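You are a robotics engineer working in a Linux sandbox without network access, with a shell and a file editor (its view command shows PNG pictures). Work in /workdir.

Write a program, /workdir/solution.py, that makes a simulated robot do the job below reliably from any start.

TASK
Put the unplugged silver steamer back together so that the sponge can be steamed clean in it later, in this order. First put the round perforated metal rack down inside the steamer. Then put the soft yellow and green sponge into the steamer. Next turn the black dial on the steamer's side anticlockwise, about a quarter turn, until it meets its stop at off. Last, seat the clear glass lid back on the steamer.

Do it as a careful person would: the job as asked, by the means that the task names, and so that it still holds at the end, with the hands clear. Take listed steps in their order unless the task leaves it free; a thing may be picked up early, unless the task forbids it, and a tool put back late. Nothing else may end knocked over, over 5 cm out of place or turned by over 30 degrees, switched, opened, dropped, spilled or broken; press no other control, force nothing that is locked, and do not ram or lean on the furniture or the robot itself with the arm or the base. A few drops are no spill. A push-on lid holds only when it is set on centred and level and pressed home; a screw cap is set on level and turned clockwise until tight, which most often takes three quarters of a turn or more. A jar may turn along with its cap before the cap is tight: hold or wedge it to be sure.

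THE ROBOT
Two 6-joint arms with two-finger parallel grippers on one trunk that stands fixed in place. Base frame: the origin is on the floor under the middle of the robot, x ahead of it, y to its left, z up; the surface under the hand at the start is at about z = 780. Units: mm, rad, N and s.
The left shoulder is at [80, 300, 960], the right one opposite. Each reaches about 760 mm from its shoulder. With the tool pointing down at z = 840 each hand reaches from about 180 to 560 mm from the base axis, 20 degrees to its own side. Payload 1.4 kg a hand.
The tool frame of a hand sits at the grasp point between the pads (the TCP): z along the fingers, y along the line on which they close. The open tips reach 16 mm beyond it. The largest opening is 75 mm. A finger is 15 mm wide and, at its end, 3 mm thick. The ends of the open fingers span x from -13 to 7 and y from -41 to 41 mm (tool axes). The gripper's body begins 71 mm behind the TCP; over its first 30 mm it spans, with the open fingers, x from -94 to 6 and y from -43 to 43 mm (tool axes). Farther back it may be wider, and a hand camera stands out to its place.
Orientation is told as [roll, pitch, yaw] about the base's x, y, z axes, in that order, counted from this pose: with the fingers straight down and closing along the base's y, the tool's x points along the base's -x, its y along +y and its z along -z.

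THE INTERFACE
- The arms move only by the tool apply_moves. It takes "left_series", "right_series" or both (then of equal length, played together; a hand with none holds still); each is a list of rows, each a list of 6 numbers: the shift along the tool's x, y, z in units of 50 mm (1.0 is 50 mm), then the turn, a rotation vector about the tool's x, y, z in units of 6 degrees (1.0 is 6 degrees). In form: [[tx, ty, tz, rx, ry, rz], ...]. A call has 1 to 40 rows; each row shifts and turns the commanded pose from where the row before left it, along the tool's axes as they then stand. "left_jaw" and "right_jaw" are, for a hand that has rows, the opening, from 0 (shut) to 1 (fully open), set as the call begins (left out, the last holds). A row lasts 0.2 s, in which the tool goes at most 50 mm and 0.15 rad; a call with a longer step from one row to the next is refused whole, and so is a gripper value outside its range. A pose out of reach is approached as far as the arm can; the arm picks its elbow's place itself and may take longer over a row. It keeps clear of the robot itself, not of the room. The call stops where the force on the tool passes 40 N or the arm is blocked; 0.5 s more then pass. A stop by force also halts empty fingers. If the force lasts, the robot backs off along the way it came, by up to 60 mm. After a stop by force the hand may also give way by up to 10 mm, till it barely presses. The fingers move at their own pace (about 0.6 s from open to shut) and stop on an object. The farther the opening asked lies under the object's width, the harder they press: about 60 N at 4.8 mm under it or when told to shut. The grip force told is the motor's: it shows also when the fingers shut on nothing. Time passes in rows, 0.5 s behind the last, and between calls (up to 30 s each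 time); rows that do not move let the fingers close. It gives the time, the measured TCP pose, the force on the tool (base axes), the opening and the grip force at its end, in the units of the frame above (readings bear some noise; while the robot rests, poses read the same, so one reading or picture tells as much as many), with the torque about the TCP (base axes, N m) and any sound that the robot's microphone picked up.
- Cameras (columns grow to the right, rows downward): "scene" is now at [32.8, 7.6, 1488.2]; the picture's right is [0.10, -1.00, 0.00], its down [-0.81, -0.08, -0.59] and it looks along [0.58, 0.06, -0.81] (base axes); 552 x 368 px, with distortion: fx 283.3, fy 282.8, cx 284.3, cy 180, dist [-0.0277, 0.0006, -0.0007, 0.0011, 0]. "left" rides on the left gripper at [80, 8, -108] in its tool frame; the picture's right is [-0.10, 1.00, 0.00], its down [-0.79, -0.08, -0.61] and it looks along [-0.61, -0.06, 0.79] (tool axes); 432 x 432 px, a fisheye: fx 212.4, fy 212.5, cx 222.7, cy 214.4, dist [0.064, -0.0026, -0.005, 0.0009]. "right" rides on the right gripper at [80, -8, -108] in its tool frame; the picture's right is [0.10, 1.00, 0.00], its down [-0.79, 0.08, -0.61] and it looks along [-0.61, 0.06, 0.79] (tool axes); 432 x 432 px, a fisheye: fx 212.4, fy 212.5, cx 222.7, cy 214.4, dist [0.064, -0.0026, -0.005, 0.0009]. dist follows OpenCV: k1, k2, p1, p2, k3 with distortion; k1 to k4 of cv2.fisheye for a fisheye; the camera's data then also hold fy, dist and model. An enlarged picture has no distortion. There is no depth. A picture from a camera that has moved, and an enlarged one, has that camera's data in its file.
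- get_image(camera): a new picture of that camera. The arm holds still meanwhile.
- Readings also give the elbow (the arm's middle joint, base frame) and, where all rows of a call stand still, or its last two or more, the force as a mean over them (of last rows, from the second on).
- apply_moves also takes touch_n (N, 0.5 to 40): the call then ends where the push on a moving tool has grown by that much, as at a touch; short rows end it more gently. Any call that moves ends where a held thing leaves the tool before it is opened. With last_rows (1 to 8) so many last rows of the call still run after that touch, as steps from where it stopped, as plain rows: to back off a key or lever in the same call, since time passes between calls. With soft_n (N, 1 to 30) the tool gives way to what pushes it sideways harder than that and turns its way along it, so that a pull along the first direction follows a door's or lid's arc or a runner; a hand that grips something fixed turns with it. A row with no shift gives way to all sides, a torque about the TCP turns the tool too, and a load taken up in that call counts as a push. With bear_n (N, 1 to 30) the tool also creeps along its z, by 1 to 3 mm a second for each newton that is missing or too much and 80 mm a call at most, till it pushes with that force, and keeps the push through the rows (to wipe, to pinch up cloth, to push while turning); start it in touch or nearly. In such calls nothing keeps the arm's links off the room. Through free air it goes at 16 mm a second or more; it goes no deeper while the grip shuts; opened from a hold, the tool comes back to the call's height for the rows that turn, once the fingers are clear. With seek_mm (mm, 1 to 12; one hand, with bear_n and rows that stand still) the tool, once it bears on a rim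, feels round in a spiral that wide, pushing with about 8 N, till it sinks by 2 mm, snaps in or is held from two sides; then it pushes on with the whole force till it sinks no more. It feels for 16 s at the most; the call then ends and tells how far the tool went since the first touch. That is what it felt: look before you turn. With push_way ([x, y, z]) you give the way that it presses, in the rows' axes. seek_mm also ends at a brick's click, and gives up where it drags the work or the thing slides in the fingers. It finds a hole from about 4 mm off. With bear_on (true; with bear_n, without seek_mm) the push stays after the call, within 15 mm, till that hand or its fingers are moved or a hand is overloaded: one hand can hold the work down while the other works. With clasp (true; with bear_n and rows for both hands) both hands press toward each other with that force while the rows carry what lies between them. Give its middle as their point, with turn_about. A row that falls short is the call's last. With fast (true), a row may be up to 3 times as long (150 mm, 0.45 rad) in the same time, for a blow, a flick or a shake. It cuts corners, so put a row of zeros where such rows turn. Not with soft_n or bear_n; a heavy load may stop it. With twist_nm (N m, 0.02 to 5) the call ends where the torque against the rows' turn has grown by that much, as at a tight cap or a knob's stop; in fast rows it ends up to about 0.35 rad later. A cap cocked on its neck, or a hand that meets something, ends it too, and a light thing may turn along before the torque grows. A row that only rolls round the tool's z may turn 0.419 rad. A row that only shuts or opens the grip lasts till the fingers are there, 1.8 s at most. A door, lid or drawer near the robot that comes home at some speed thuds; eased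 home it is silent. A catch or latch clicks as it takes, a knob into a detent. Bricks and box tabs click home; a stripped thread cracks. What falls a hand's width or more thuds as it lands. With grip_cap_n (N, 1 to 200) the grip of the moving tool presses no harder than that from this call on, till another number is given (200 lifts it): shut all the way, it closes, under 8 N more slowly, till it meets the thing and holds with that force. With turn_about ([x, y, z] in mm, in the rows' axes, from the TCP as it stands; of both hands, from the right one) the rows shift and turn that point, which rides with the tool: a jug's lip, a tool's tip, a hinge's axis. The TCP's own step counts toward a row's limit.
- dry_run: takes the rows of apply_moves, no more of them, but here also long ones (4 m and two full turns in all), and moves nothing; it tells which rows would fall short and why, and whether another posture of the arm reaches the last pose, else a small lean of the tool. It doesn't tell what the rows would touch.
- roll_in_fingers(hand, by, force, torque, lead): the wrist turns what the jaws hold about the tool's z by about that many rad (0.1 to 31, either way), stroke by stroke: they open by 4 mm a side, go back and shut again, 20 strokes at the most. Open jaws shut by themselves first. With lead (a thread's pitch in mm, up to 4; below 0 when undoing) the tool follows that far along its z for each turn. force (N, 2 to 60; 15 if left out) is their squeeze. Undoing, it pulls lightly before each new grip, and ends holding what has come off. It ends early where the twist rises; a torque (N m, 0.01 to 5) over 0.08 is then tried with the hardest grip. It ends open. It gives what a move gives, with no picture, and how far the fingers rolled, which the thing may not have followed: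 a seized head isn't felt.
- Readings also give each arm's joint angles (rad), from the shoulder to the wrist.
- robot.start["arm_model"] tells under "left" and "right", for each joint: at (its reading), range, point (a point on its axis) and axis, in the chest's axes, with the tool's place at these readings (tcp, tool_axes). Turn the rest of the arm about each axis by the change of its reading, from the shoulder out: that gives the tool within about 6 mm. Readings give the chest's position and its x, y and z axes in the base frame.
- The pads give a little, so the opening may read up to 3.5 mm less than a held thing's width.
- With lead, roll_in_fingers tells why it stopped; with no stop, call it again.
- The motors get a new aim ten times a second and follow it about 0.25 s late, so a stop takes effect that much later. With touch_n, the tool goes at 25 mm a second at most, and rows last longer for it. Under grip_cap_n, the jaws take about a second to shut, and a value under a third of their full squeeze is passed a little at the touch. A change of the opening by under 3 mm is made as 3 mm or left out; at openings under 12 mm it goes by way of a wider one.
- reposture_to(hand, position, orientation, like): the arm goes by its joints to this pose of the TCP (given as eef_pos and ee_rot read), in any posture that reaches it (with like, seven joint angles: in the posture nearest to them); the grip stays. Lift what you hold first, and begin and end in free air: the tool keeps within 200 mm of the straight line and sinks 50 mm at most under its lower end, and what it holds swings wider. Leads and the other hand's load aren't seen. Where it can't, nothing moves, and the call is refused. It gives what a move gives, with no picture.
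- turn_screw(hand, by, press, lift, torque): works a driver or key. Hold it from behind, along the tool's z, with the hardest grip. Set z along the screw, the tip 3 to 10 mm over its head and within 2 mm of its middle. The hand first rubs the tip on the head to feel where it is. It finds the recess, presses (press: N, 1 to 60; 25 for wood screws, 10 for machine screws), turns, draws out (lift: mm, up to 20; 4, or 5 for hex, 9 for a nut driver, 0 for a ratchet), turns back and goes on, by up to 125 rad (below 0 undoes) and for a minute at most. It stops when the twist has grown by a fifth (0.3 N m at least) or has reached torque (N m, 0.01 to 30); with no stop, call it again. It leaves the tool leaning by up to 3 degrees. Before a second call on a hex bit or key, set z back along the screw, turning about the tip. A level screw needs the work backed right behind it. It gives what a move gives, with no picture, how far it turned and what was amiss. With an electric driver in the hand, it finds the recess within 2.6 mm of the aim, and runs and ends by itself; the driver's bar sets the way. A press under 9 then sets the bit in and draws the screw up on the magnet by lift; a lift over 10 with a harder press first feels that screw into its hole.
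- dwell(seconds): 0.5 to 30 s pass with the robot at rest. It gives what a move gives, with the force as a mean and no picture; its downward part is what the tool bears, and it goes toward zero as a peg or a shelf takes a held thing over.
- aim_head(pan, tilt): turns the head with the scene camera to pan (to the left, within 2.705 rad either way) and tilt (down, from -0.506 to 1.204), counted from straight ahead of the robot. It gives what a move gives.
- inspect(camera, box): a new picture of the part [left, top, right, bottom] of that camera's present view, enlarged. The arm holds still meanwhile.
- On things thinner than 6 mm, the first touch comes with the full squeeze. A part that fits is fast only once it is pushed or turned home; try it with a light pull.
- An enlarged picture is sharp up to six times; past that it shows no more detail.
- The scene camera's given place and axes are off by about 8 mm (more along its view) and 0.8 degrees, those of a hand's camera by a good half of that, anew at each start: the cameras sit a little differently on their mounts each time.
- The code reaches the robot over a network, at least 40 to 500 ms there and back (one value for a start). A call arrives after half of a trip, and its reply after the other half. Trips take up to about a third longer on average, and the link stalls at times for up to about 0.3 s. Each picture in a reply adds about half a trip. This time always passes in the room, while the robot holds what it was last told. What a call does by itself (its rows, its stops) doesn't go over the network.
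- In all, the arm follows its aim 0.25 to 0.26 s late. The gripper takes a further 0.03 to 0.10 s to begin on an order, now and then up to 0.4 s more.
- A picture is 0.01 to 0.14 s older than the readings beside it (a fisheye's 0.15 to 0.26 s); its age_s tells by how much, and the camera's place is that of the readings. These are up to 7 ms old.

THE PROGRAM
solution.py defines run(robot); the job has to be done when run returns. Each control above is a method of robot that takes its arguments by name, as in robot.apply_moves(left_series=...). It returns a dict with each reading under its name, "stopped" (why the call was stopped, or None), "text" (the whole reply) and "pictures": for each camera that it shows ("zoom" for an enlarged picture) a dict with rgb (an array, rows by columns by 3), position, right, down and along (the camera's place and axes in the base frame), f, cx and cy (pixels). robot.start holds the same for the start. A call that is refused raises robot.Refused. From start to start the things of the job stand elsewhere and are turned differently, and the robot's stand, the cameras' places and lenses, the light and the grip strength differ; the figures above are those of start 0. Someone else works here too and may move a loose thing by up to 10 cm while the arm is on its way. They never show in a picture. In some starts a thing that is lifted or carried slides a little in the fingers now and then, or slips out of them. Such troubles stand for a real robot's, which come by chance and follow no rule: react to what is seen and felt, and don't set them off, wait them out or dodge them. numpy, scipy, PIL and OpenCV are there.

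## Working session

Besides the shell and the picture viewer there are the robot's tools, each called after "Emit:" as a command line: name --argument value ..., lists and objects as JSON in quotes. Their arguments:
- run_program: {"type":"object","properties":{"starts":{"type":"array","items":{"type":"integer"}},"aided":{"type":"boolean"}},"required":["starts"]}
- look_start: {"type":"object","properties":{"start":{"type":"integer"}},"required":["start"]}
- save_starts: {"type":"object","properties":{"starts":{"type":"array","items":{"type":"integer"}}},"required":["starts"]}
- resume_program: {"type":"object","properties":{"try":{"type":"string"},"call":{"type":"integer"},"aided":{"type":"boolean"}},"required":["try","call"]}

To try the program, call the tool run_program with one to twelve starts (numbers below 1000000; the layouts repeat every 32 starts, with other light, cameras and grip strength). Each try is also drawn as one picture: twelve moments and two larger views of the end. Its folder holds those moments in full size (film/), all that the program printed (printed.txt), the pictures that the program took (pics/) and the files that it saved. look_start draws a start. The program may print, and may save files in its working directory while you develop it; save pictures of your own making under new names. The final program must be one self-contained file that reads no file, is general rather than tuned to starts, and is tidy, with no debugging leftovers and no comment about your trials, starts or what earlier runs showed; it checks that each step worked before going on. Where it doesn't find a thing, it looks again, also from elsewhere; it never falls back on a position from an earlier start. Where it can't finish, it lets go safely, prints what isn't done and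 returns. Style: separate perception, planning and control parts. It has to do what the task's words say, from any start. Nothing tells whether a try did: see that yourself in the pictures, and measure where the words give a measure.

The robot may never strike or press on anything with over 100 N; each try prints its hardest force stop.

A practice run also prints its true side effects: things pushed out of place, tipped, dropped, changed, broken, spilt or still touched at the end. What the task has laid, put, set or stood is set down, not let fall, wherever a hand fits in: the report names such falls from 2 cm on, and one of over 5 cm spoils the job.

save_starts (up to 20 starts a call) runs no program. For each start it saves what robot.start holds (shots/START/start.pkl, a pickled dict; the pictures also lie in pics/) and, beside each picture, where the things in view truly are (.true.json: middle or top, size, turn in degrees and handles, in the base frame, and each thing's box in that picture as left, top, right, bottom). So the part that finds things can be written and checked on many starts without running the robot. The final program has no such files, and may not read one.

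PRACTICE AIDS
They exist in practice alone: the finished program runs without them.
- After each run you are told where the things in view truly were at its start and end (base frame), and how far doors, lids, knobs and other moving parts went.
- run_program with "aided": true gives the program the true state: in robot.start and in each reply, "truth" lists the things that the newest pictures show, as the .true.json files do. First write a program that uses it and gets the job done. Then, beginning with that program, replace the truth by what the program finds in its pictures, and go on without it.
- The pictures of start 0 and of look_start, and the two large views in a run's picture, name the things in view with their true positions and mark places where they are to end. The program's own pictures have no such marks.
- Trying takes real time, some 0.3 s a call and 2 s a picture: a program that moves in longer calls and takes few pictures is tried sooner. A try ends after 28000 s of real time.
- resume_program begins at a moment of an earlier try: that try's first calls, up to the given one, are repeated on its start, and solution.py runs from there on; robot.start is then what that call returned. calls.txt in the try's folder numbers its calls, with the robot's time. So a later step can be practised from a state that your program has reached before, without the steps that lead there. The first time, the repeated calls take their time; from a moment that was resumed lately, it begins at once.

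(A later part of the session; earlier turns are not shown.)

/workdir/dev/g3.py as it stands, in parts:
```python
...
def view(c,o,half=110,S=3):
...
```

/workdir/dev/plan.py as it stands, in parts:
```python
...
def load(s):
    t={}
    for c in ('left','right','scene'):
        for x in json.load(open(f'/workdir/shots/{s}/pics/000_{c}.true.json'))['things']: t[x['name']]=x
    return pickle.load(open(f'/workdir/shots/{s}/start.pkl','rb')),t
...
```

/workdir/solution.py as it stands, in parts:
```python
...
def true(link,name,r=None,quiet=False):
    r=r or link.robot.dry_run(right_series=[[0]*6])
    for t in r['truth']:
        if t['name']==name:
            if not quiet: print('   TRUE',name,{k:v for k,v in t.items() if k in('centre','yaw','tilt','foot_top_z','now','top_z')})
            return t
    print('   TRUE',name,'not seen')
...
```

View /workdir/dev/v.png

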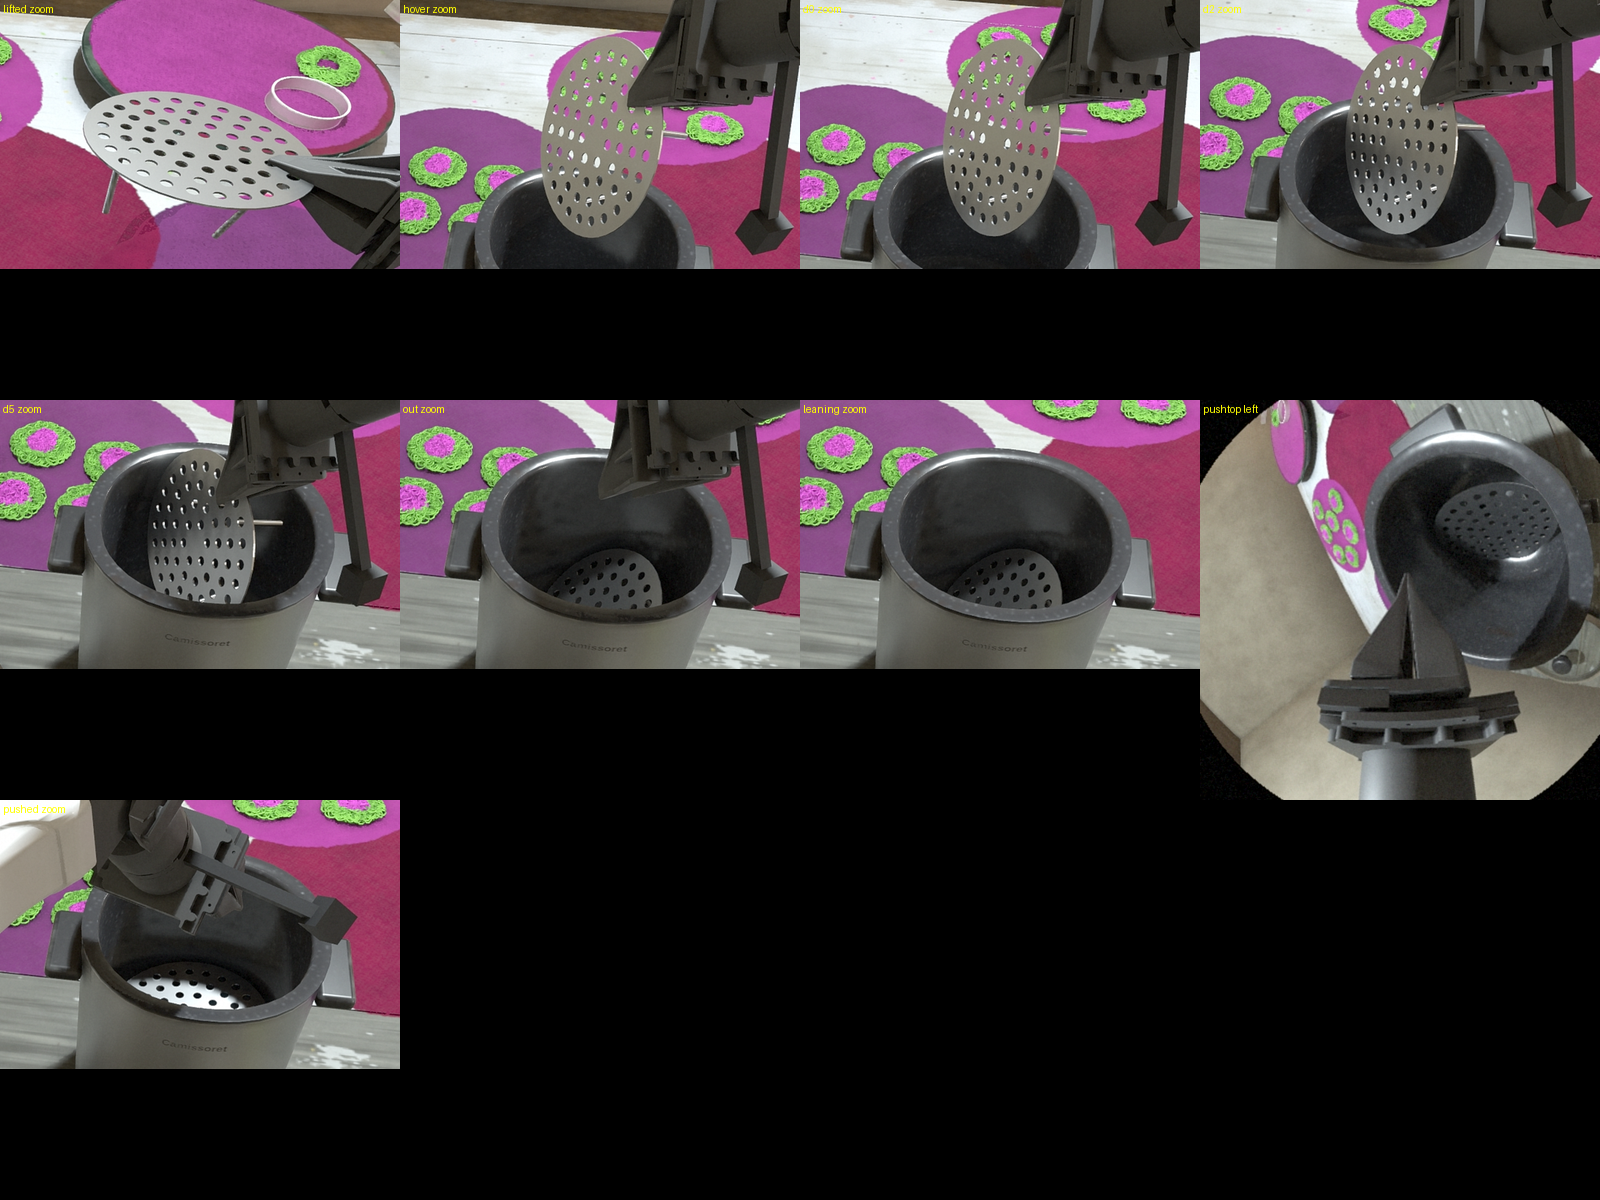

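```bash
mkdir -p /workdir/src && cd /workdir/src && cat > a_base.py <<'E'
"""Puts the steamer together: rack in, sponge in, dial to off, lid on.

Lengths are in mm, angles in rad. A frame is a 4 x 4 pose; most functions also take stacks of them.
The frames of the things:
  steamer  middle of the rim, x out through the dial, z up
  rack     middle of the plate's top, x toward a leg, z up
  sponge   middle, x along its length, z through the green face
  lid      middle of the rim's underside, z through the knob
"""
import math

import cv2
import numpy as np
from scipy.spatial.transform import Rotation

rad = math.radians
X, Y, Z = np.eye(3)

TABLE_Z = 780.0
RIM_HEIGHT, RIM_INNER, RIM_OUTER = 240.0, 89.5, 103.0
POT_DEPTH = 185.0
DIAL_DROP, DIAL_DISC, DIAL_FACE, DIAL_BAR = 188.0, 104.0, 115.0, 125.0
RACK_RADIUS, RACK_HEIGHT = 80.0, 60.0
SPONGE_HALF = np.array([45.0, 30.0, 16.0])
LID_RADIUS, KNOB_HEIGHT = 104.0, 55.0
RESTING_Z = {'steamer': TABLE_Z + RIM_HEIGHT, 'rack': TABLE_Z + RACK_HEIGHT,
             'sponge': TABLE_Z + SPONGE_HALF[2], 'lid': TABLE_Z}


class Trouble(Exception):
    """A step could not be done."""


# ---------------------------------------------------------------- geometry

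def norm(v):
    return np.linalg.norm(v, axis=-1)


def unit(v):
    return np.asarray(v, float) / (norm(v)[..., None] + 1e-12)


def heading(angle):
    return np.stack([np.cos(angle), np.sin(angle), np.zeros_like(angle, float)], -1)


def azimuth(v):
    return np.arctan2(v[..., 1], v[..., 0])


def wrap(angle, period=2 * math.pi):
    return (angle + period / 2) % period - period / 2


def rotation(vector):
    return Rotation.from_rotvec(np.array(vector, float)).as_matrix()


def frame(position=(0, 0, 0), axes=np.eye(3)):
    T = np.zeros(np.broadcast_shapes(np.shape(position)[:-1], np.shape(axes)[:-2]) + (4, 4))
    T[..., :3, :3], T[..., :3, 3], T[..., 3, 3] = axes, position, 1
    return T


def origin(T):
    return T[..., :3, 3]


def axis(T, index):
    return T[..., :3, index]


def tilt(T):
    return np.arccos(np.clip(T[..., 2, 2], -1, 1))


def place(T, points):
    return points @ np.swapaxes(T[..., :3, :3], -1, -2) + T[..., None, :3, 3]


def moved(T, shift=(0, 0, 0), turn=(0, 0, 0)):
    """The frame shifted, and turned about its own origin, both in base axes."""
    return frame(origin(T) + shift, rotation(turn) @ T[..., :3, :3])


def turn_between(A, B):
    return Rotation.from_matrix(B[..., :3, :3] @ np.swapaxes(A[..., :3, :3], -1, -2)).as_rotvec()


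def tool_axes(bearing, dip, roll=0.0):
    """Fingers along a bearing, dipping below level; at roll 0 the hand camera hangs underneath."""
    z = heading(bearing) * math.cos(dip) - Z * math.sin(dip)
    y = heading(bearing + math.pi / 2)
    return np.c_[np.cross(y, z), y, z] @ rotation(Z * roll)


def columns(*parts):
    return np.column_stack(parts)


def outside(value, low, high):
    return value - np.clip(value, low, high)


def search(score, start, spread, rounds=12, count=200):
    """Climbs a batched score by the cross-entropy method; returns the best parameters and their score."""
    random = np.random.default_rng(0)
    mean, scale = np.array(start, float), np.array(spread, float)
    best, shape = mean, np.eye(len(mean))
    for _ in range(rounds):
        steps = random.standard_normal((count, len(mean))) @ np.linalg.cholesky(shape).T
        trials = np.vstack([best, mean, mean + steps * scale])
        values = score(trials)
        order = np.argsort(-values)
        best, value = trials[order[0]], values[order[0]]
        elite = trials[order[:count // 8]]
        offsets = (elite - mean) / np.maximum(scale, 1e-9)
        shape = 0.3 * shape + 0.7 * offsets.T @ offsets / len(elite) + 1e-9 * np.eye(len(mean))
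        mean = elite.mean(0)
    return best, float(value)

E
cat > c_plan.py <<'E'

# ---------------------------------------------------------------- planning

def corner(a, b):
    """Signed distance to the region where both signed distances are negative."""
    return np.hypot(np.maximum(a, 0), np.maximum(b, 0)) + np.minimum(np.maximum(a, b), 0)


def steamer_distance(points, steamer):
    x, y, z = np.moveaxis((points - origin(steamer)) @ steamer[:3, :3], -1, 0)
    r = np.hypot(x, y)
    wall = corner(np.maximum(r - RIM_OUTER, RIM_INNER + 0.04 * z - r), z)
    handles = corner(corner(np.abs(np.abs(y) - 118) - 17, np.abs(x) - 38), np.abs(z + 38) - 10)
    dial = corner(np.hypot(y, z + DIAL_DROP) - 17, np.abs(x - 112) - 13)
    return np.minimum(wall, np.minimum(handles, dial))


def loose_distance(points, name, thing):
    x, y, z = np.moveaxis((points - origin(thing)) @ thing[:3, :3], -1, 0)
    if name == 'sponge':
        return corner(corner(np.abs(x) - SPONGE_HALF[0], np.abs(y) - SPONGE_HALF[1]), np.abs(z) - SPONGE_HALF[2])
    r = np.hypot(x, y)
    if name == 'rack':
        return corner(r - RACK_RADIUS, z)
    return np.minimum(corner(r - LID_RADIUS, z - 38 + 24 * (r / LID_RADIUS) ** 2), corner(r - 22, z - 63))


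def hand_spheres(opening, side):
    """Spheres (x, y, z, radius) that cover the fingers, the gripper and its camera, in the tool frame."""
    spheres = [[-44, 0, z, 31] for z in (-110, -130, -150)] + [[-82, 0, -104, 14], [-44, 0, -170, 38]]
    spheres += [[x, side * 6, -128, 8] for x in range(-5, 75, 12)] + [[88, side * 8, -128, 21]]
    finger_edges = (((6, 1.5, 13), (6, 5, -15)), ((6, 9, -26), (6, 25, -58)), ((-6, 1.5, 13), (-30, 5, -12)),
                    ((-45, 9, -24), (-90, 25, -59)), ((6, 25, -66), (-90, 25, -66)))
    for sign in (-1, 1):
        for a, b in finger_edges:
            spheres += [[x, sign * (y + opening / 2), z, 2] for x, y, z in np.linspace(a, b, 4)]
        spheres += [[x, sign * 39, z, 4] for x in (2, -21, -44, -67, -90) for z in (-75, -92)]
        spheres += [[x, sign * 14, z, 4] for x in (2, -90) for z in (-75, -92)]
    spheres = np.array(spheres, float)
    spheres[:, 3] += 4 + 0.04 * norm(spheres[:, :3])
    return spheres


def load_spheres(name, hold):
    """Spheres that cover a thing held at the given frame within the tool frame."""
    around = heading(np.arange(24) * math.pi / 12)
    if name == 'rack':
        legs = around[::8]
        points = np.vstack([around * RACK_RADIUS, legs * 52 - Z * 30, legs * 46 - Z * 57])
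    elif name == 'lid':
        points = around * LID_RADIUS
    else:
        points = np.array([[x, y, z] for x in (-1, 0, 1) for y in (-1, 1) for z in (-1, 1)]) * SPONGE_HALF
    return np.c_[place(hold, points), np.full(len(points), 6.0)]


class Arm:
    """Kinematics of one arm. Its bias takes a pose as the motors read it to the pose that the cameras see."""

    JOINTS = [0, 1, 3, 4, 5, 6]

    def __init__(self, start, name):
        model, chest = start['arm_model'][name], np.array(start['chest position'])
        at, point, span, axes = (np.array(model[key], float)[self.JOINTS] for key in ('at', 'point', 'range', 'axis'))
        self.side = 1 if name == 'left' else -1
        self.at, self.points = at, point + chest
        self.crosses = [np.cross(np.eye(3), unit(a)) for a in axes]
        self.end = frame(model['tcp'] + chest, Rotation.from_matrix(np.array(model['tool_axes']).T).as_matrix())
        self.hard_limits, self.limits = span.T + [[0.01], [-0.01]], span.T + [[0.08], [-0.08]]
        self.hard_limits[0, 2], self.limits[0, 2] = 0.27, 0.45
        self.forget_bias()

    def forget_bias(self):
        self.bias_shift, self.bias_turn = np.zeros(3), np.zeros(3)

    def biased(self, reading):
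        return moved(reading, self.bias_shift, self.bias_turn)

    def set_bias(self, reading, seen):
        self.bias_shift, self.bias_turn = origin(seen) - origin(reading), turn_between(reading, seen)

    def chain(self, q):
        """Tool frames, as they would be read, and joint places for a stack of postures."""
        R, t, joints = np.tile(np.eye(3), (len(q), 1, 1)), np.zeros((len(q), 3)), []
        for i, K in enumerate(self.crosses):
            joints.append(R @ self.points[i] + t)
            angle = (q[:, i] - self.at[i])[:, None, None]
            R = R @ (np.eye(3) + np.sin(angle) * K + (1 - np.cos(angle)) * (K @ K))
            t = joints[-1] - R @ self.points[i]
        return frame(t, R) @ self.end, np.stack(joints, 1)

    def tool(self, q):
        return self.biased(self.chain(q[None])[0][0])

    def body(self, q, spheres):
        """Tool frames, and the centres and radii of spheres that cover the hand and the arm."""
        reading, joints = self.chain(q)
        T = self.biased(reading)
        shoulder, elbow, wrist, knuckle = np.moveaxis(joints[:, 1:5] + self.bias_shift, 1, 0)
        links = [knuckle, (knuckle + wrist) / 2, (shoulder + elbow) / 2]
        links += [wrist + (elbow - wrist) * share for share in np.linspace(0, 1, 6)]
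        return T, np.concatenate([place(T, spheres[:, :3]), np.stack(links, 1)], 1), np.r_[spheres[:, 3], [52] * 9]

    def bearing(self, point):
        return azimuth(point - self.points[0])

    def seeds(self, point, count=12):
        swing = -self.side * self.bearing(point)
        return np.random.default_rng(0).uniform([swing - 0.3, 0.2, 0.5, 0.0, 0.9, -2.0],
                                                [swing + 0.3, 1.0, 1.6, 1.2, 2.2, 2.0], (count, 6))

    def solve(self, residual, seeds, rounds=40, limits=None):
        """Least squares over the joints from several seeds at once; returns the best posture and its misfit."""
        low, high = self.limits if limits is None else limits
        q = np.clip(np.atleast_2d(seeds), low, high)
        damping, r = np.full(len(q), 300.0), residual(q)
        for _ in range(rounds):
            nudged = residual((q[:, None] + 1e-4 * np.eye(6)).reshape(-1, 6)).reshape(len(q), 6, -1)
            J = (nudged - r[:, None]) / 1e-4
            slope = (J @ r[..., None])[..., 0]
            free = ~(((q <= low) & (slope > 0)) | ((q >= high) & (slope < 0)))
            J = J * free[..., None]
            normal = J @ J.transpose(0, 2, 1) + damping[:, None, None] * np.eye(6)
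            step = -np.linalg.solve(normal, (slope * free)[..., None])[..., 0]
            trial = np.clip(q + step * np.minimum(1, 0.4 / (np.abs(step).max(1, keepdims=True) + 1e-9)), low, high)
            trial_r = residual(trial)
            better = norm(trial_r) < norm(r)
            q[better], r[better] = trial[better], trial_r[better]
            damping = np.clip(np.where(better, damping / 3, damping * 5), 1e-2, 1e9)
            if np.abs(step).max() < 2e-4:
                break
        best = np.argmin(norm(r))
        return q[best], float(norm(r[best]))


def pose_goal(target, stiffness=100.0):
    """Residuals that draw the tool to a frame; the stiffness weighs turns against shifts."""
    return lambda T: columns(origin(T) - origin(target), stiffness * (T - target)[:, :3, :3].reshape(-1, 9))


class Planner:
    """Finds postures and paths for one arm, with a given opening and load, among given things."""

    def __init__(self, arm, things, opening, load=None, without=None):
        self.arm = arm
        self.things = {name: thing for name, thing in things.items() if name != without}
        self.spheres = hand_spheres(opening, arm.side)
        if load is not None:
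            self.spheres = np.vstack([self.spheres, load_spheres(*load)])

    def gaps(self, q):
        T, points, radii = self.arm.body(q, self.spheres)
        distance = points[..., 2] - TABLE_Z + 3
        for name, thing in self.things.items():
            distance = np.minimum(distance, steamer_distance(points, thing) if name == 'steamer'
                                  else loose_distance(points, name, thing))
        return T, distance - radii

    def posture(self, goal, seeds, near=None, margin=0.0):
        def residual(q):
            T, gaps = self.gaps(q)
            return columns(goal(T), 2 * np.minimum(gaps - margin, 0), 20 * (q - (q if near is None else near)))
        return self.arm.solve(residual, seeds)

    def track(self, goals, q):
        """Postures that meet one goal after another, each near the one before; and the worst misfit."""
        path, worst = [], 0.0
        for goal in goals:
            q, misfit = self.posture(goal, q, near=q)
            path.append(q)
            worst = max(worst, misfit)
        return path, worst

    def line(self, q, shift, stiffness=60.0):
        """Postures that shift the tool along a straight line; and the worst misfit."""
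        start, count = self.arm.tool(q), math.ceil(norm(shift) / 20)
        return self.track([pose_goal(moved(start, shift * (i + 1) / count), stiffness) for i in range(count)], q)

    def route(self, start, end, berth=40.0):
        """A path through free air: the straight one in joint space, bent where it passes too near to something."""
        share = np.linspace(0, 1, 21)[1:, None]

        def paths(bends):
            bent = np.sin(math.pi * share) * bends[:, None, :6] + np.sin(2 * math.pi * share) * bends[:, None, 6:]
            return np.clip(start + share * (end - start) + bent, *self.arm.hard_limits)

        def score(bends):
            gaps = self.gaps(paths(bends).reshape(-1, 6))[1].min(1).reshape(len(bends), -1)
            crowding = np.maximum(berth - gaps, 0) ** 2 + 20 * np.maximum(8 - gaps, 0) ** 2
            return -crowding.mean(1) - 400 * norm(bends) ** 2

        bends = np.zeros(12)
        if score(bends[None])[0] < -10:
            bends = search(score, bends, [0.25] * 6 + [0.12] * 6, rounds=12, count=64)[0]
        return list(paths(bends[None])[0])


def plan_rest(arm):
    """A posture swung out to the side, clear of the work and of the scene camera's view."""
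    bearing = arm.side * rad(62)
    target = frame(arm.points[0] * [1, 1, 0] + heading(bearing) * 370 + Z * 1010, tool_axes(bearing, rad(60)))
    return arm.solve(lambda q: pose_goal(target)(arm.chain(q)[0]), arm.seeds(origin(target), 4))[0]


def plan_look(planner, point, eye):
    """A posture from which the hand camera, as near to the given eye as it gets, sees a point past the fingers."""
    side = planner.arm.side
    lens, gaze = np.array([[80.0, 8.0 * side, -108.0]]), unit([-0.35, -0.04 * side, 0.94])

    def goal(T):
        camera = place(T, lens)[:, 0]
        return columns(0.25 * (camera - eye), 70 * (T[:, :3, :3] @ gaze - unit(point - camera)))
    return planner.posture(goal, planner.arm.seeds(point), margin=25.0)

E
cat > d_hand.py <<'E'

# ---------------------------------------------------------------- control

class Link:
    """The robot together with its newest readings."""

    def __init__(self, robot):
        self.robot, self.readings = robot, dict(robot.start)

    def call(self, control, **arguments):
        reply = getattr(self.robot, control)(**arguments)
        self.readings.update(reply)
        return reply


class Hand:
    """Moves one arm through postures. The soft joints trail their command, so the command is given a lead."""

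    def __init__(self, link, name):
        self.link, self.name = link, name
        self.arm = Arm(link.robot.start, name)
        self.load = None
        self.restart()

    def read(self, key):
        return self.link.readings[f'{self.name}_{key}']

    def reading(self):
        return frame(self.read('eef_pos'), Rotation.from_euler('xyz', self.read('ee_rot')).as_matrix() * [-1, 1, -1])

    def tool(self):
        return self.arm.biased(self.reading())

    def posture(self):
        goal, joints = pose_goal(self.reading()), np.array(self.read('joint angles'))[Arm.JOINTS]
        return self.arm.solve(lambda q: columns(goal(self.arm.chain(q)[0]), 10 * (q - joints)), joints,
                              limits=(joints - 0.2, joints + 0.2))[0]

    def restart(self):
        """Takes up the command from where the arm is, as the robot does after a stop."""
        self.aim, self.goal, self.lead = self.reading(), self.posture(), np.zeros(6)
        self.command = self.goal

    def follow(self, path, pace=40.0, jaw=None, **options):
        """Runs through postures at up to pace mm a row; tells whether it ran to the end."""
        commands = [self.command]
        for q in np.clip(np.array(path) + self.lead, *self.arm.hard_limits):
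            commands += list(np.linspace(commands[-1], q, 2 + int(np.abs(q - commands[-1]).max() / 0.08))[1:])
        rows = []
        for target in self.arm.chain(np.array(commands[1:]))[0]:
            step = np.linalg.inv(self.aim) @ target
            turn = turn_between(np.eye(4), step)
            count = 1 + int(max(norm(origin(step)) / pace, norm(turn) / min(0.14, pace / 200)))
            rows += [np.r_[origin(step) @ rotation(turn * i / count) / 50, turn / rad(6)] / count for i in range(count)]
            self.aim = target
        if jaw is not None:
            options[f'{self.name}_jaw'] = float(np.clip(jaw / 75, 0, 1))
        self.command, self.goal = commands[-1], path[-1]
        for i in range(0, len(rows), 40):
            reply = self.link.call('apply_moves', **{f'{self.name}_series': np.array(rows[i:i + 40]).tolist()}, **options)
            if reply['stopped'] or any('out of reach' in key for key in reply):
                self.restart()
                return False
        return True

    def lag(self):
        """The shift and the turn from where the tool is to where it should be."""
        tool, wanted = self.tool(), self.arm.tool(self.goal)
        return origin(wanted) - origin(tool), turn_between(tool, wanted)

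    def trim(self):
        self.lead = np.clip(self.command - self.posture(), -0.3, 0.3)

    def settle(self, within=2.5, tries=4):
        """Adds to the lead until the tool stands where it should."""
        for _ in range(tries):
            shift, turn = self.lag()
            if norm(shift) < within and norm(turn) < within / 100:
                break
            self.trim()
            self.follow([self.goal], pace=15.0)

    def set_jaw(self, opening, **options):
        self.follow([self.goal] * 3, jaw=opening, **options)

E
cat > hooks.py <<'E'

# ======== dev hooks ========
import pickle,time
np.set_printoptions(precision=1,suppress=True,linewidth=220)
LOG=[];NAMES={'rack':'steaming rack','steamer':'food steamer','sponge':'sponge','dial':'food steamer heat dial','lid':'food steamer lid'}
TRUTH={};TAG=['']
def describe(T):
    R=T[:3,:3];z=R[:,2];az=math.atan2(z[1],z[0]);el=math.asin(np.clip(-z[2],-1,1));y=np.array([-math.sin(az),math.cos(az),0]);x=np.cross(y,z)
    return '%s%s'%(T[:3,3].round().astype(int),np.degrees([az,el,math.atan2(R[:,0]@y,R[:,0]@x)]).round().astype(int))
def thing(T): return '%s yaw %.0f tilt %.1f high %.0f'%(origin(T),np.degrees(azimuth(axis(T,0))),np.degrees(tilt(T)),np.degrees(azimuth(-axis(T,2))))
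def truth_frame(name,t):
    c=np.array(t['centre'],float)
    if name=='sponge':
        k=np.array(t['corners'])[:,:2];e=k[1]-k[0];f=k[2]-k[1];yaw=azimuth(e if norm(e)>norm(f) else f)
    else: yaw=rad(t['yaw']+{'steamer':-90,'rack':17.2,'lid':0}[name])
    return frame([c[0],c[1],RESTING_Z[name]],rotation(Z*yaw))
def brief(t): return {k:v for k,v in t.items() if k in('centre','yaw','tilt','now','top_z')}
_call=Link.call;N=[0]
def call(self,control,**a):
    r=_call(self,control,**a);N[0]+=1
    now={n:t for t in r.get('truth',[]) for n in NAMES if NAMES[n]==t['name']};TRUTH.update(now)
    if r.get('pictures'):
        LOG.append(dict(n=N[0],tag=TAG[0],control=control,args=a,truth=now,readings={k:v for k,v in self.readings.items() if k not in('pictures','text','truth')}))
        pickle.dump(LOG,open('log.pkl','wb'))
    notes=[(k,v) for k,v in r.items() if k not in self.robot.start and 'allow' not in k and 'mean' not in k and k!='truth']
    if notes or r.get('stopped'): print('   !!',N[0],r.get('stopped'),notes)
    return r
Link.call=call
_follow=Hand.follow
def follow(self,path,*a,**k):
    import sys
    ok=_follow(self,path,*a,**k);s,t=self.lag();f=sys._getframe(1)
    print('  %d %s %s %s lag %s %.1f lead %s F %s op %.1f'%(N[0],self.name[0],f.f_code.co_name,describe(self.tool()),s.round().astype(int),np.degrees(norm(t)),np.degrees(self.lead).round().astype(int),np.round(self.read('force')).astype(int),self.read('opening')))
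    return ok
Hand.follow=follow
E
cat > x1.py <<'E'
def zoom(link,p,half,tag):
    TAG[0]=tag;cam=CAM[0];d=np.array(p)-cam['position'];z=d@cam['along']
    u,v=cam['cx']+cam['f']*(d@cam['right'])/z,cam['cy']+cam['f']*(d@cam['down'])/z;k=cam['f']*half/np.linalg.norm(d)
    return link.call('inspect',camera='scene',box=[int(max(0,u-k*1.5)),int(max(0,v-k)),int(min(552,u+k*1.5)),int(min(368,v+k))])
CAM=[0]
def run(robot):
    link=Link(robot);H={n:Hand(link,n) for n in('left','right')}
    for h in H.values():
        P=Planner(h.arm,{},75);up,_=P.line(h.goal,Z*90);h.follow(up+P.route(up[-1],plan_rest(h.arm)))
    link.call('aim_head',pan=0.0,tilt=0.98)
    TAG[0]='all';CAM[0]=link.call('get_image',camera='scene')['pictures']['scene']
    th={n:truth_frame(n,TRUTH[n]) for n in RESTING_Z}
    zoom(link,origin(th['steamer'])-Z*80,175,'steamer');zoom(link,origin(th['rack'])-Z*10,85,'rack');zoom(link,origin(th['lid'])+Z*15,115,'lid');zoom(link,origin(th['sponge']),70,'sponge')
    def look(h,q,tag,jaw,box=None):
        h.follow(Planner(h.arm,th,75).route(h.goal,q),jaw=jaw);h.settle(5,1);TAG[0]=tag;link.call('get_image',camera=h.name)
        if box: TAG[0]=tag+'z';link.call('inspect',camera=h.name,box=box)
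    def at(h,T,jaw):
        q,m=Planner(h.arm,th,jaw).posture(pose_goal(T,50),h.arm.seeds(origin(T)),margin=12);print('misfit',m);return q
    R,L=H['right'],H['left'];pot=origin(th['steamer'])
    c=origin(th['sponge']);a=azimuth(axis(th['sponge'],0));a=wrap(a,math.pi)
    look(R,at(R,frame(c+Z*75,tool_axes(a,rad(95))),75),'hsponge',75)
    c=origin(th['rack']);a=R.arm.bearing(c)
    look(R,at(R,frame(c-heading(a)*110-heading(a+1.57)*30+Z*65,tool_axes(a,rad(15),rad(90))),40),'hrack',40)
    q,m=plan_look(Planner(R.arm,th,0),pot-Z*70,pot+Z*190);print(m);look(R,q,'hpot',0)
    d=place(th['steamer'],np.array([[120,0,-188.]]))[0];a=azimuth(-axis(th['steamer'],0));h=R if a>-.5 else L
    if h is L: R.follow(Planner(R.arm,th,75).route(R.goal,plan_rest(R.arm)))
    a=np.clip(a+.4,-.6,.6);A=tool_axes(a,rad(18),rad(70))
    look(h,at(h,frame(d-A[:,2]*60,A),30),'hdial',30,[130,90,330,290])
    R.follow(Planner(R.arm,th,75).route(R.goal,plan_rest(R.arm)))
    c=origin(th['lid'])+Z*55;A=tool_axes(L.arm.bearing(c),rad(32))
    look(L,at(L,frame(c-A[:,2]*60+Z*15,A),75),'hlid',75)
    q,m=plan_look(Planner(L.arm,th,0),pot-Z*70,pot+Z*190);print(m);look(L,q,'hpot',0)
E
cat > ../dev/fake.py <<'E'
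"""Kinematic stand-in to catch plain bugs before a run."""
import sys,pickle,json,importlib.util,numpy as np
from scipy.spatial.transform import Rotation as Rot
spec=importlib.util.spec_from_file_location('sol','/workdir/solution.py');sol=importlib.util.module_from_spec(spec);spec.loader.exec_module(sol)
class Robot:
    Refused=Exception
    def __init__(s,n):
        s.start=pickle.load(open(f'/workdir/shots/{n}/start.pkl','rb'));t={}
        for c in('left','right','scene'):
            for x in json.load(open(f'/workdir/shots/{n}/pics/000_{c}.true.json'))['things']: t[x['name']]=x
        s.start['truth']=list(t.values());s.st=dict(s.start);s.arm={h:sol.Arm(s.start,h) for h in('left','right')}
    def apply_moves(s,**k):
        for h in('left','right'):
            if h+'_series' not in k: continue
            a=s.arm[h];assert len(k[h+'_series'])<=40
            q=np.array(s.st[h+'_joint angles'])[[0,1,3,4,5,6]];p=np.array(s.st[h+'_eef_pos']);R=Rot.from_euler('xyz',s.st[h+'_ee_rot']).as_matrix()*[-1,1,-1]
            for r in k[h+'_series']:
                r=np.array(r);assert np.linalg.norm(r[:3])<=1.001 and np.linalg.norm(r[3:])*np.radians(6)<=.1501
                p=p+R@r[:3]*50;R=R@Rot.from_rotvec(r[3:]*np.radians(6)).as_matrix();g=sol.pose_goal(sol.frame(p,R));q,e=a.solve(lambda q:g(a.chain(q)[0]),q,limits=a.hard_limits)
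                if e>2: print('FAKE out of reach',e,np.degrees(q))
            s.st[h+'_eef_pos']=list(p);s.st[h+'_ee_rot']=list(Rot.from_matrix(R*[-1,1,-1]).as_euler('xyz'));s.st[h+'_joint angles']=list(np.insert(q,2,0))
        return dict(s.st)
    def __getattr__(s,n): return lambda **k: dict(s.st)
import os;os.chdir('/tmp')
sol.run(Robot(int(sys.argv[1])))
E
cat a_base.py c_plan.py d_hand.py hooks.py x1.py > ../solution.py; cd ../dev; time python3 fake.py 22; python3 fake.py 13 | grep -v settle
```

```text
  1 l run [ 234  627 1010][62 60  0] lag [0 0 0] 0.0 lead [0 0 0 0 0 0] F [-1  0  0] op 75.0
  2 r run [ 234 -627 1010][-62  60   0] lag [0 0 0] 0.0 lead [0 0 0 0 0 0] F [0 0 0] op 75.0
misfit 1.1310766736424923e-13
  9 r look [ 336 -316  871][-179   85  180] lag [0 0 0] 0.0 lead [0 0 0 0 0 0] F [0 0 0] op 75.0
misfit 2.3490198736140304e-10
  11 r look [ 494 -325  905][ 1 15 90] lag [0 0 0] 0.0 lead [0 0 0 0 0 0] F [0 0 0] op 75.0
10.025859058509258
  14 r look [ 506   -1 1061][  -3   61 -157] lag [0 0 0] 0.0 lead [0 0 0 0 0 0] F [0 0 0] op 75.0
misfit 1.9637256678412122e-10
  17 r look [ 471 -157  851][34 18 70] lag [0 0 0] 0.0 lead [0 0 0 0 0 0] F [0 0 0] op 75.0
  20 r run [ 234 -627 1010][-62  60   0] lag [0 0 0] 0.0 lead [0 0 0 0 0 0] F [0 0 0] op 75.0
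misfit 8.52433940438261e-11
  21 l look [391 297 882][-1 32  0] lag [0 0 0] 0.0 lead [0 0 0 0 0 0] F [-1  0  0] op 75.0
11.08732442158898
  23 l look [ 505  -15 1059][  1  60 156] lag [0 0 0] 0.0 lead [0 0 0 0 0 0] F [-1  0  0] op 75.0
  1 l run [ 234  627 1010][62 60  0] lag [0 0 0] 0.0 lead [0 0 0 0 0 0] F [0 0 0] op 75.1
  2 r run [ 234 -627 1010][-62  60   0] lag [0 0 0] 0.0 lead [0 0 0 0 0 0] F [0 1 0] op 75.1
misfit 1.3573388737323458e-11
  9 r look [ 321 -351  871][ 160   85 -180] lag [0 0 0] 0.0 lead [0 0 0 0 0 0] F [0 1 0] op 75.1
misfit 3.472072384996325e-10
  11 r look [ 484 -376  905][-6 15 90] lag [0 0 0] 0.0 lead [0 0 0 0 0 0] F [0 1 0] op 75.1
2.039789696848704
  14 r look [ 408  -38 1076][  -9   68 -170] lag [0 0 0] 0.0 lead [0 0 0 0 0 0] F [0 1 0] op 75.1
  16 r run [ 234 -627 1010][-62  60   0] lag [0 0 0] 0.0 lead [0 0 0 0 0 0] F [0 1 0] op 75.1
misfit 2.8101358378738583e-10
  17 l look [321  75 851][-29  18  70] lag [0 0 0] 0.0 lead [0 0 0 0 0 0] F [0 0 0] op 75.1
  20 r run [ 234 -627 1010][-62  60   0] lag [0 0 0] 0.0 lead [0 0 0 0 0 0] F [0 1 0] op 75.1
misfit 9.542772757835286e-11
  21 l look [324 249 882][-11  32   0] lag [0 0 0] 0.0 lead [0 0 0 0 0 0] F [0 0 0] op 75.1
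5.506881381253548
  23 l look [ 405  -49 1069][ -3  65 164] lag [0 0 0] 0.0 lead [0 0 0 0 0 0] F [0 0 0] op 75.1
real	0m6.671s
user	0m5.790s
sys	0m0.713s
```

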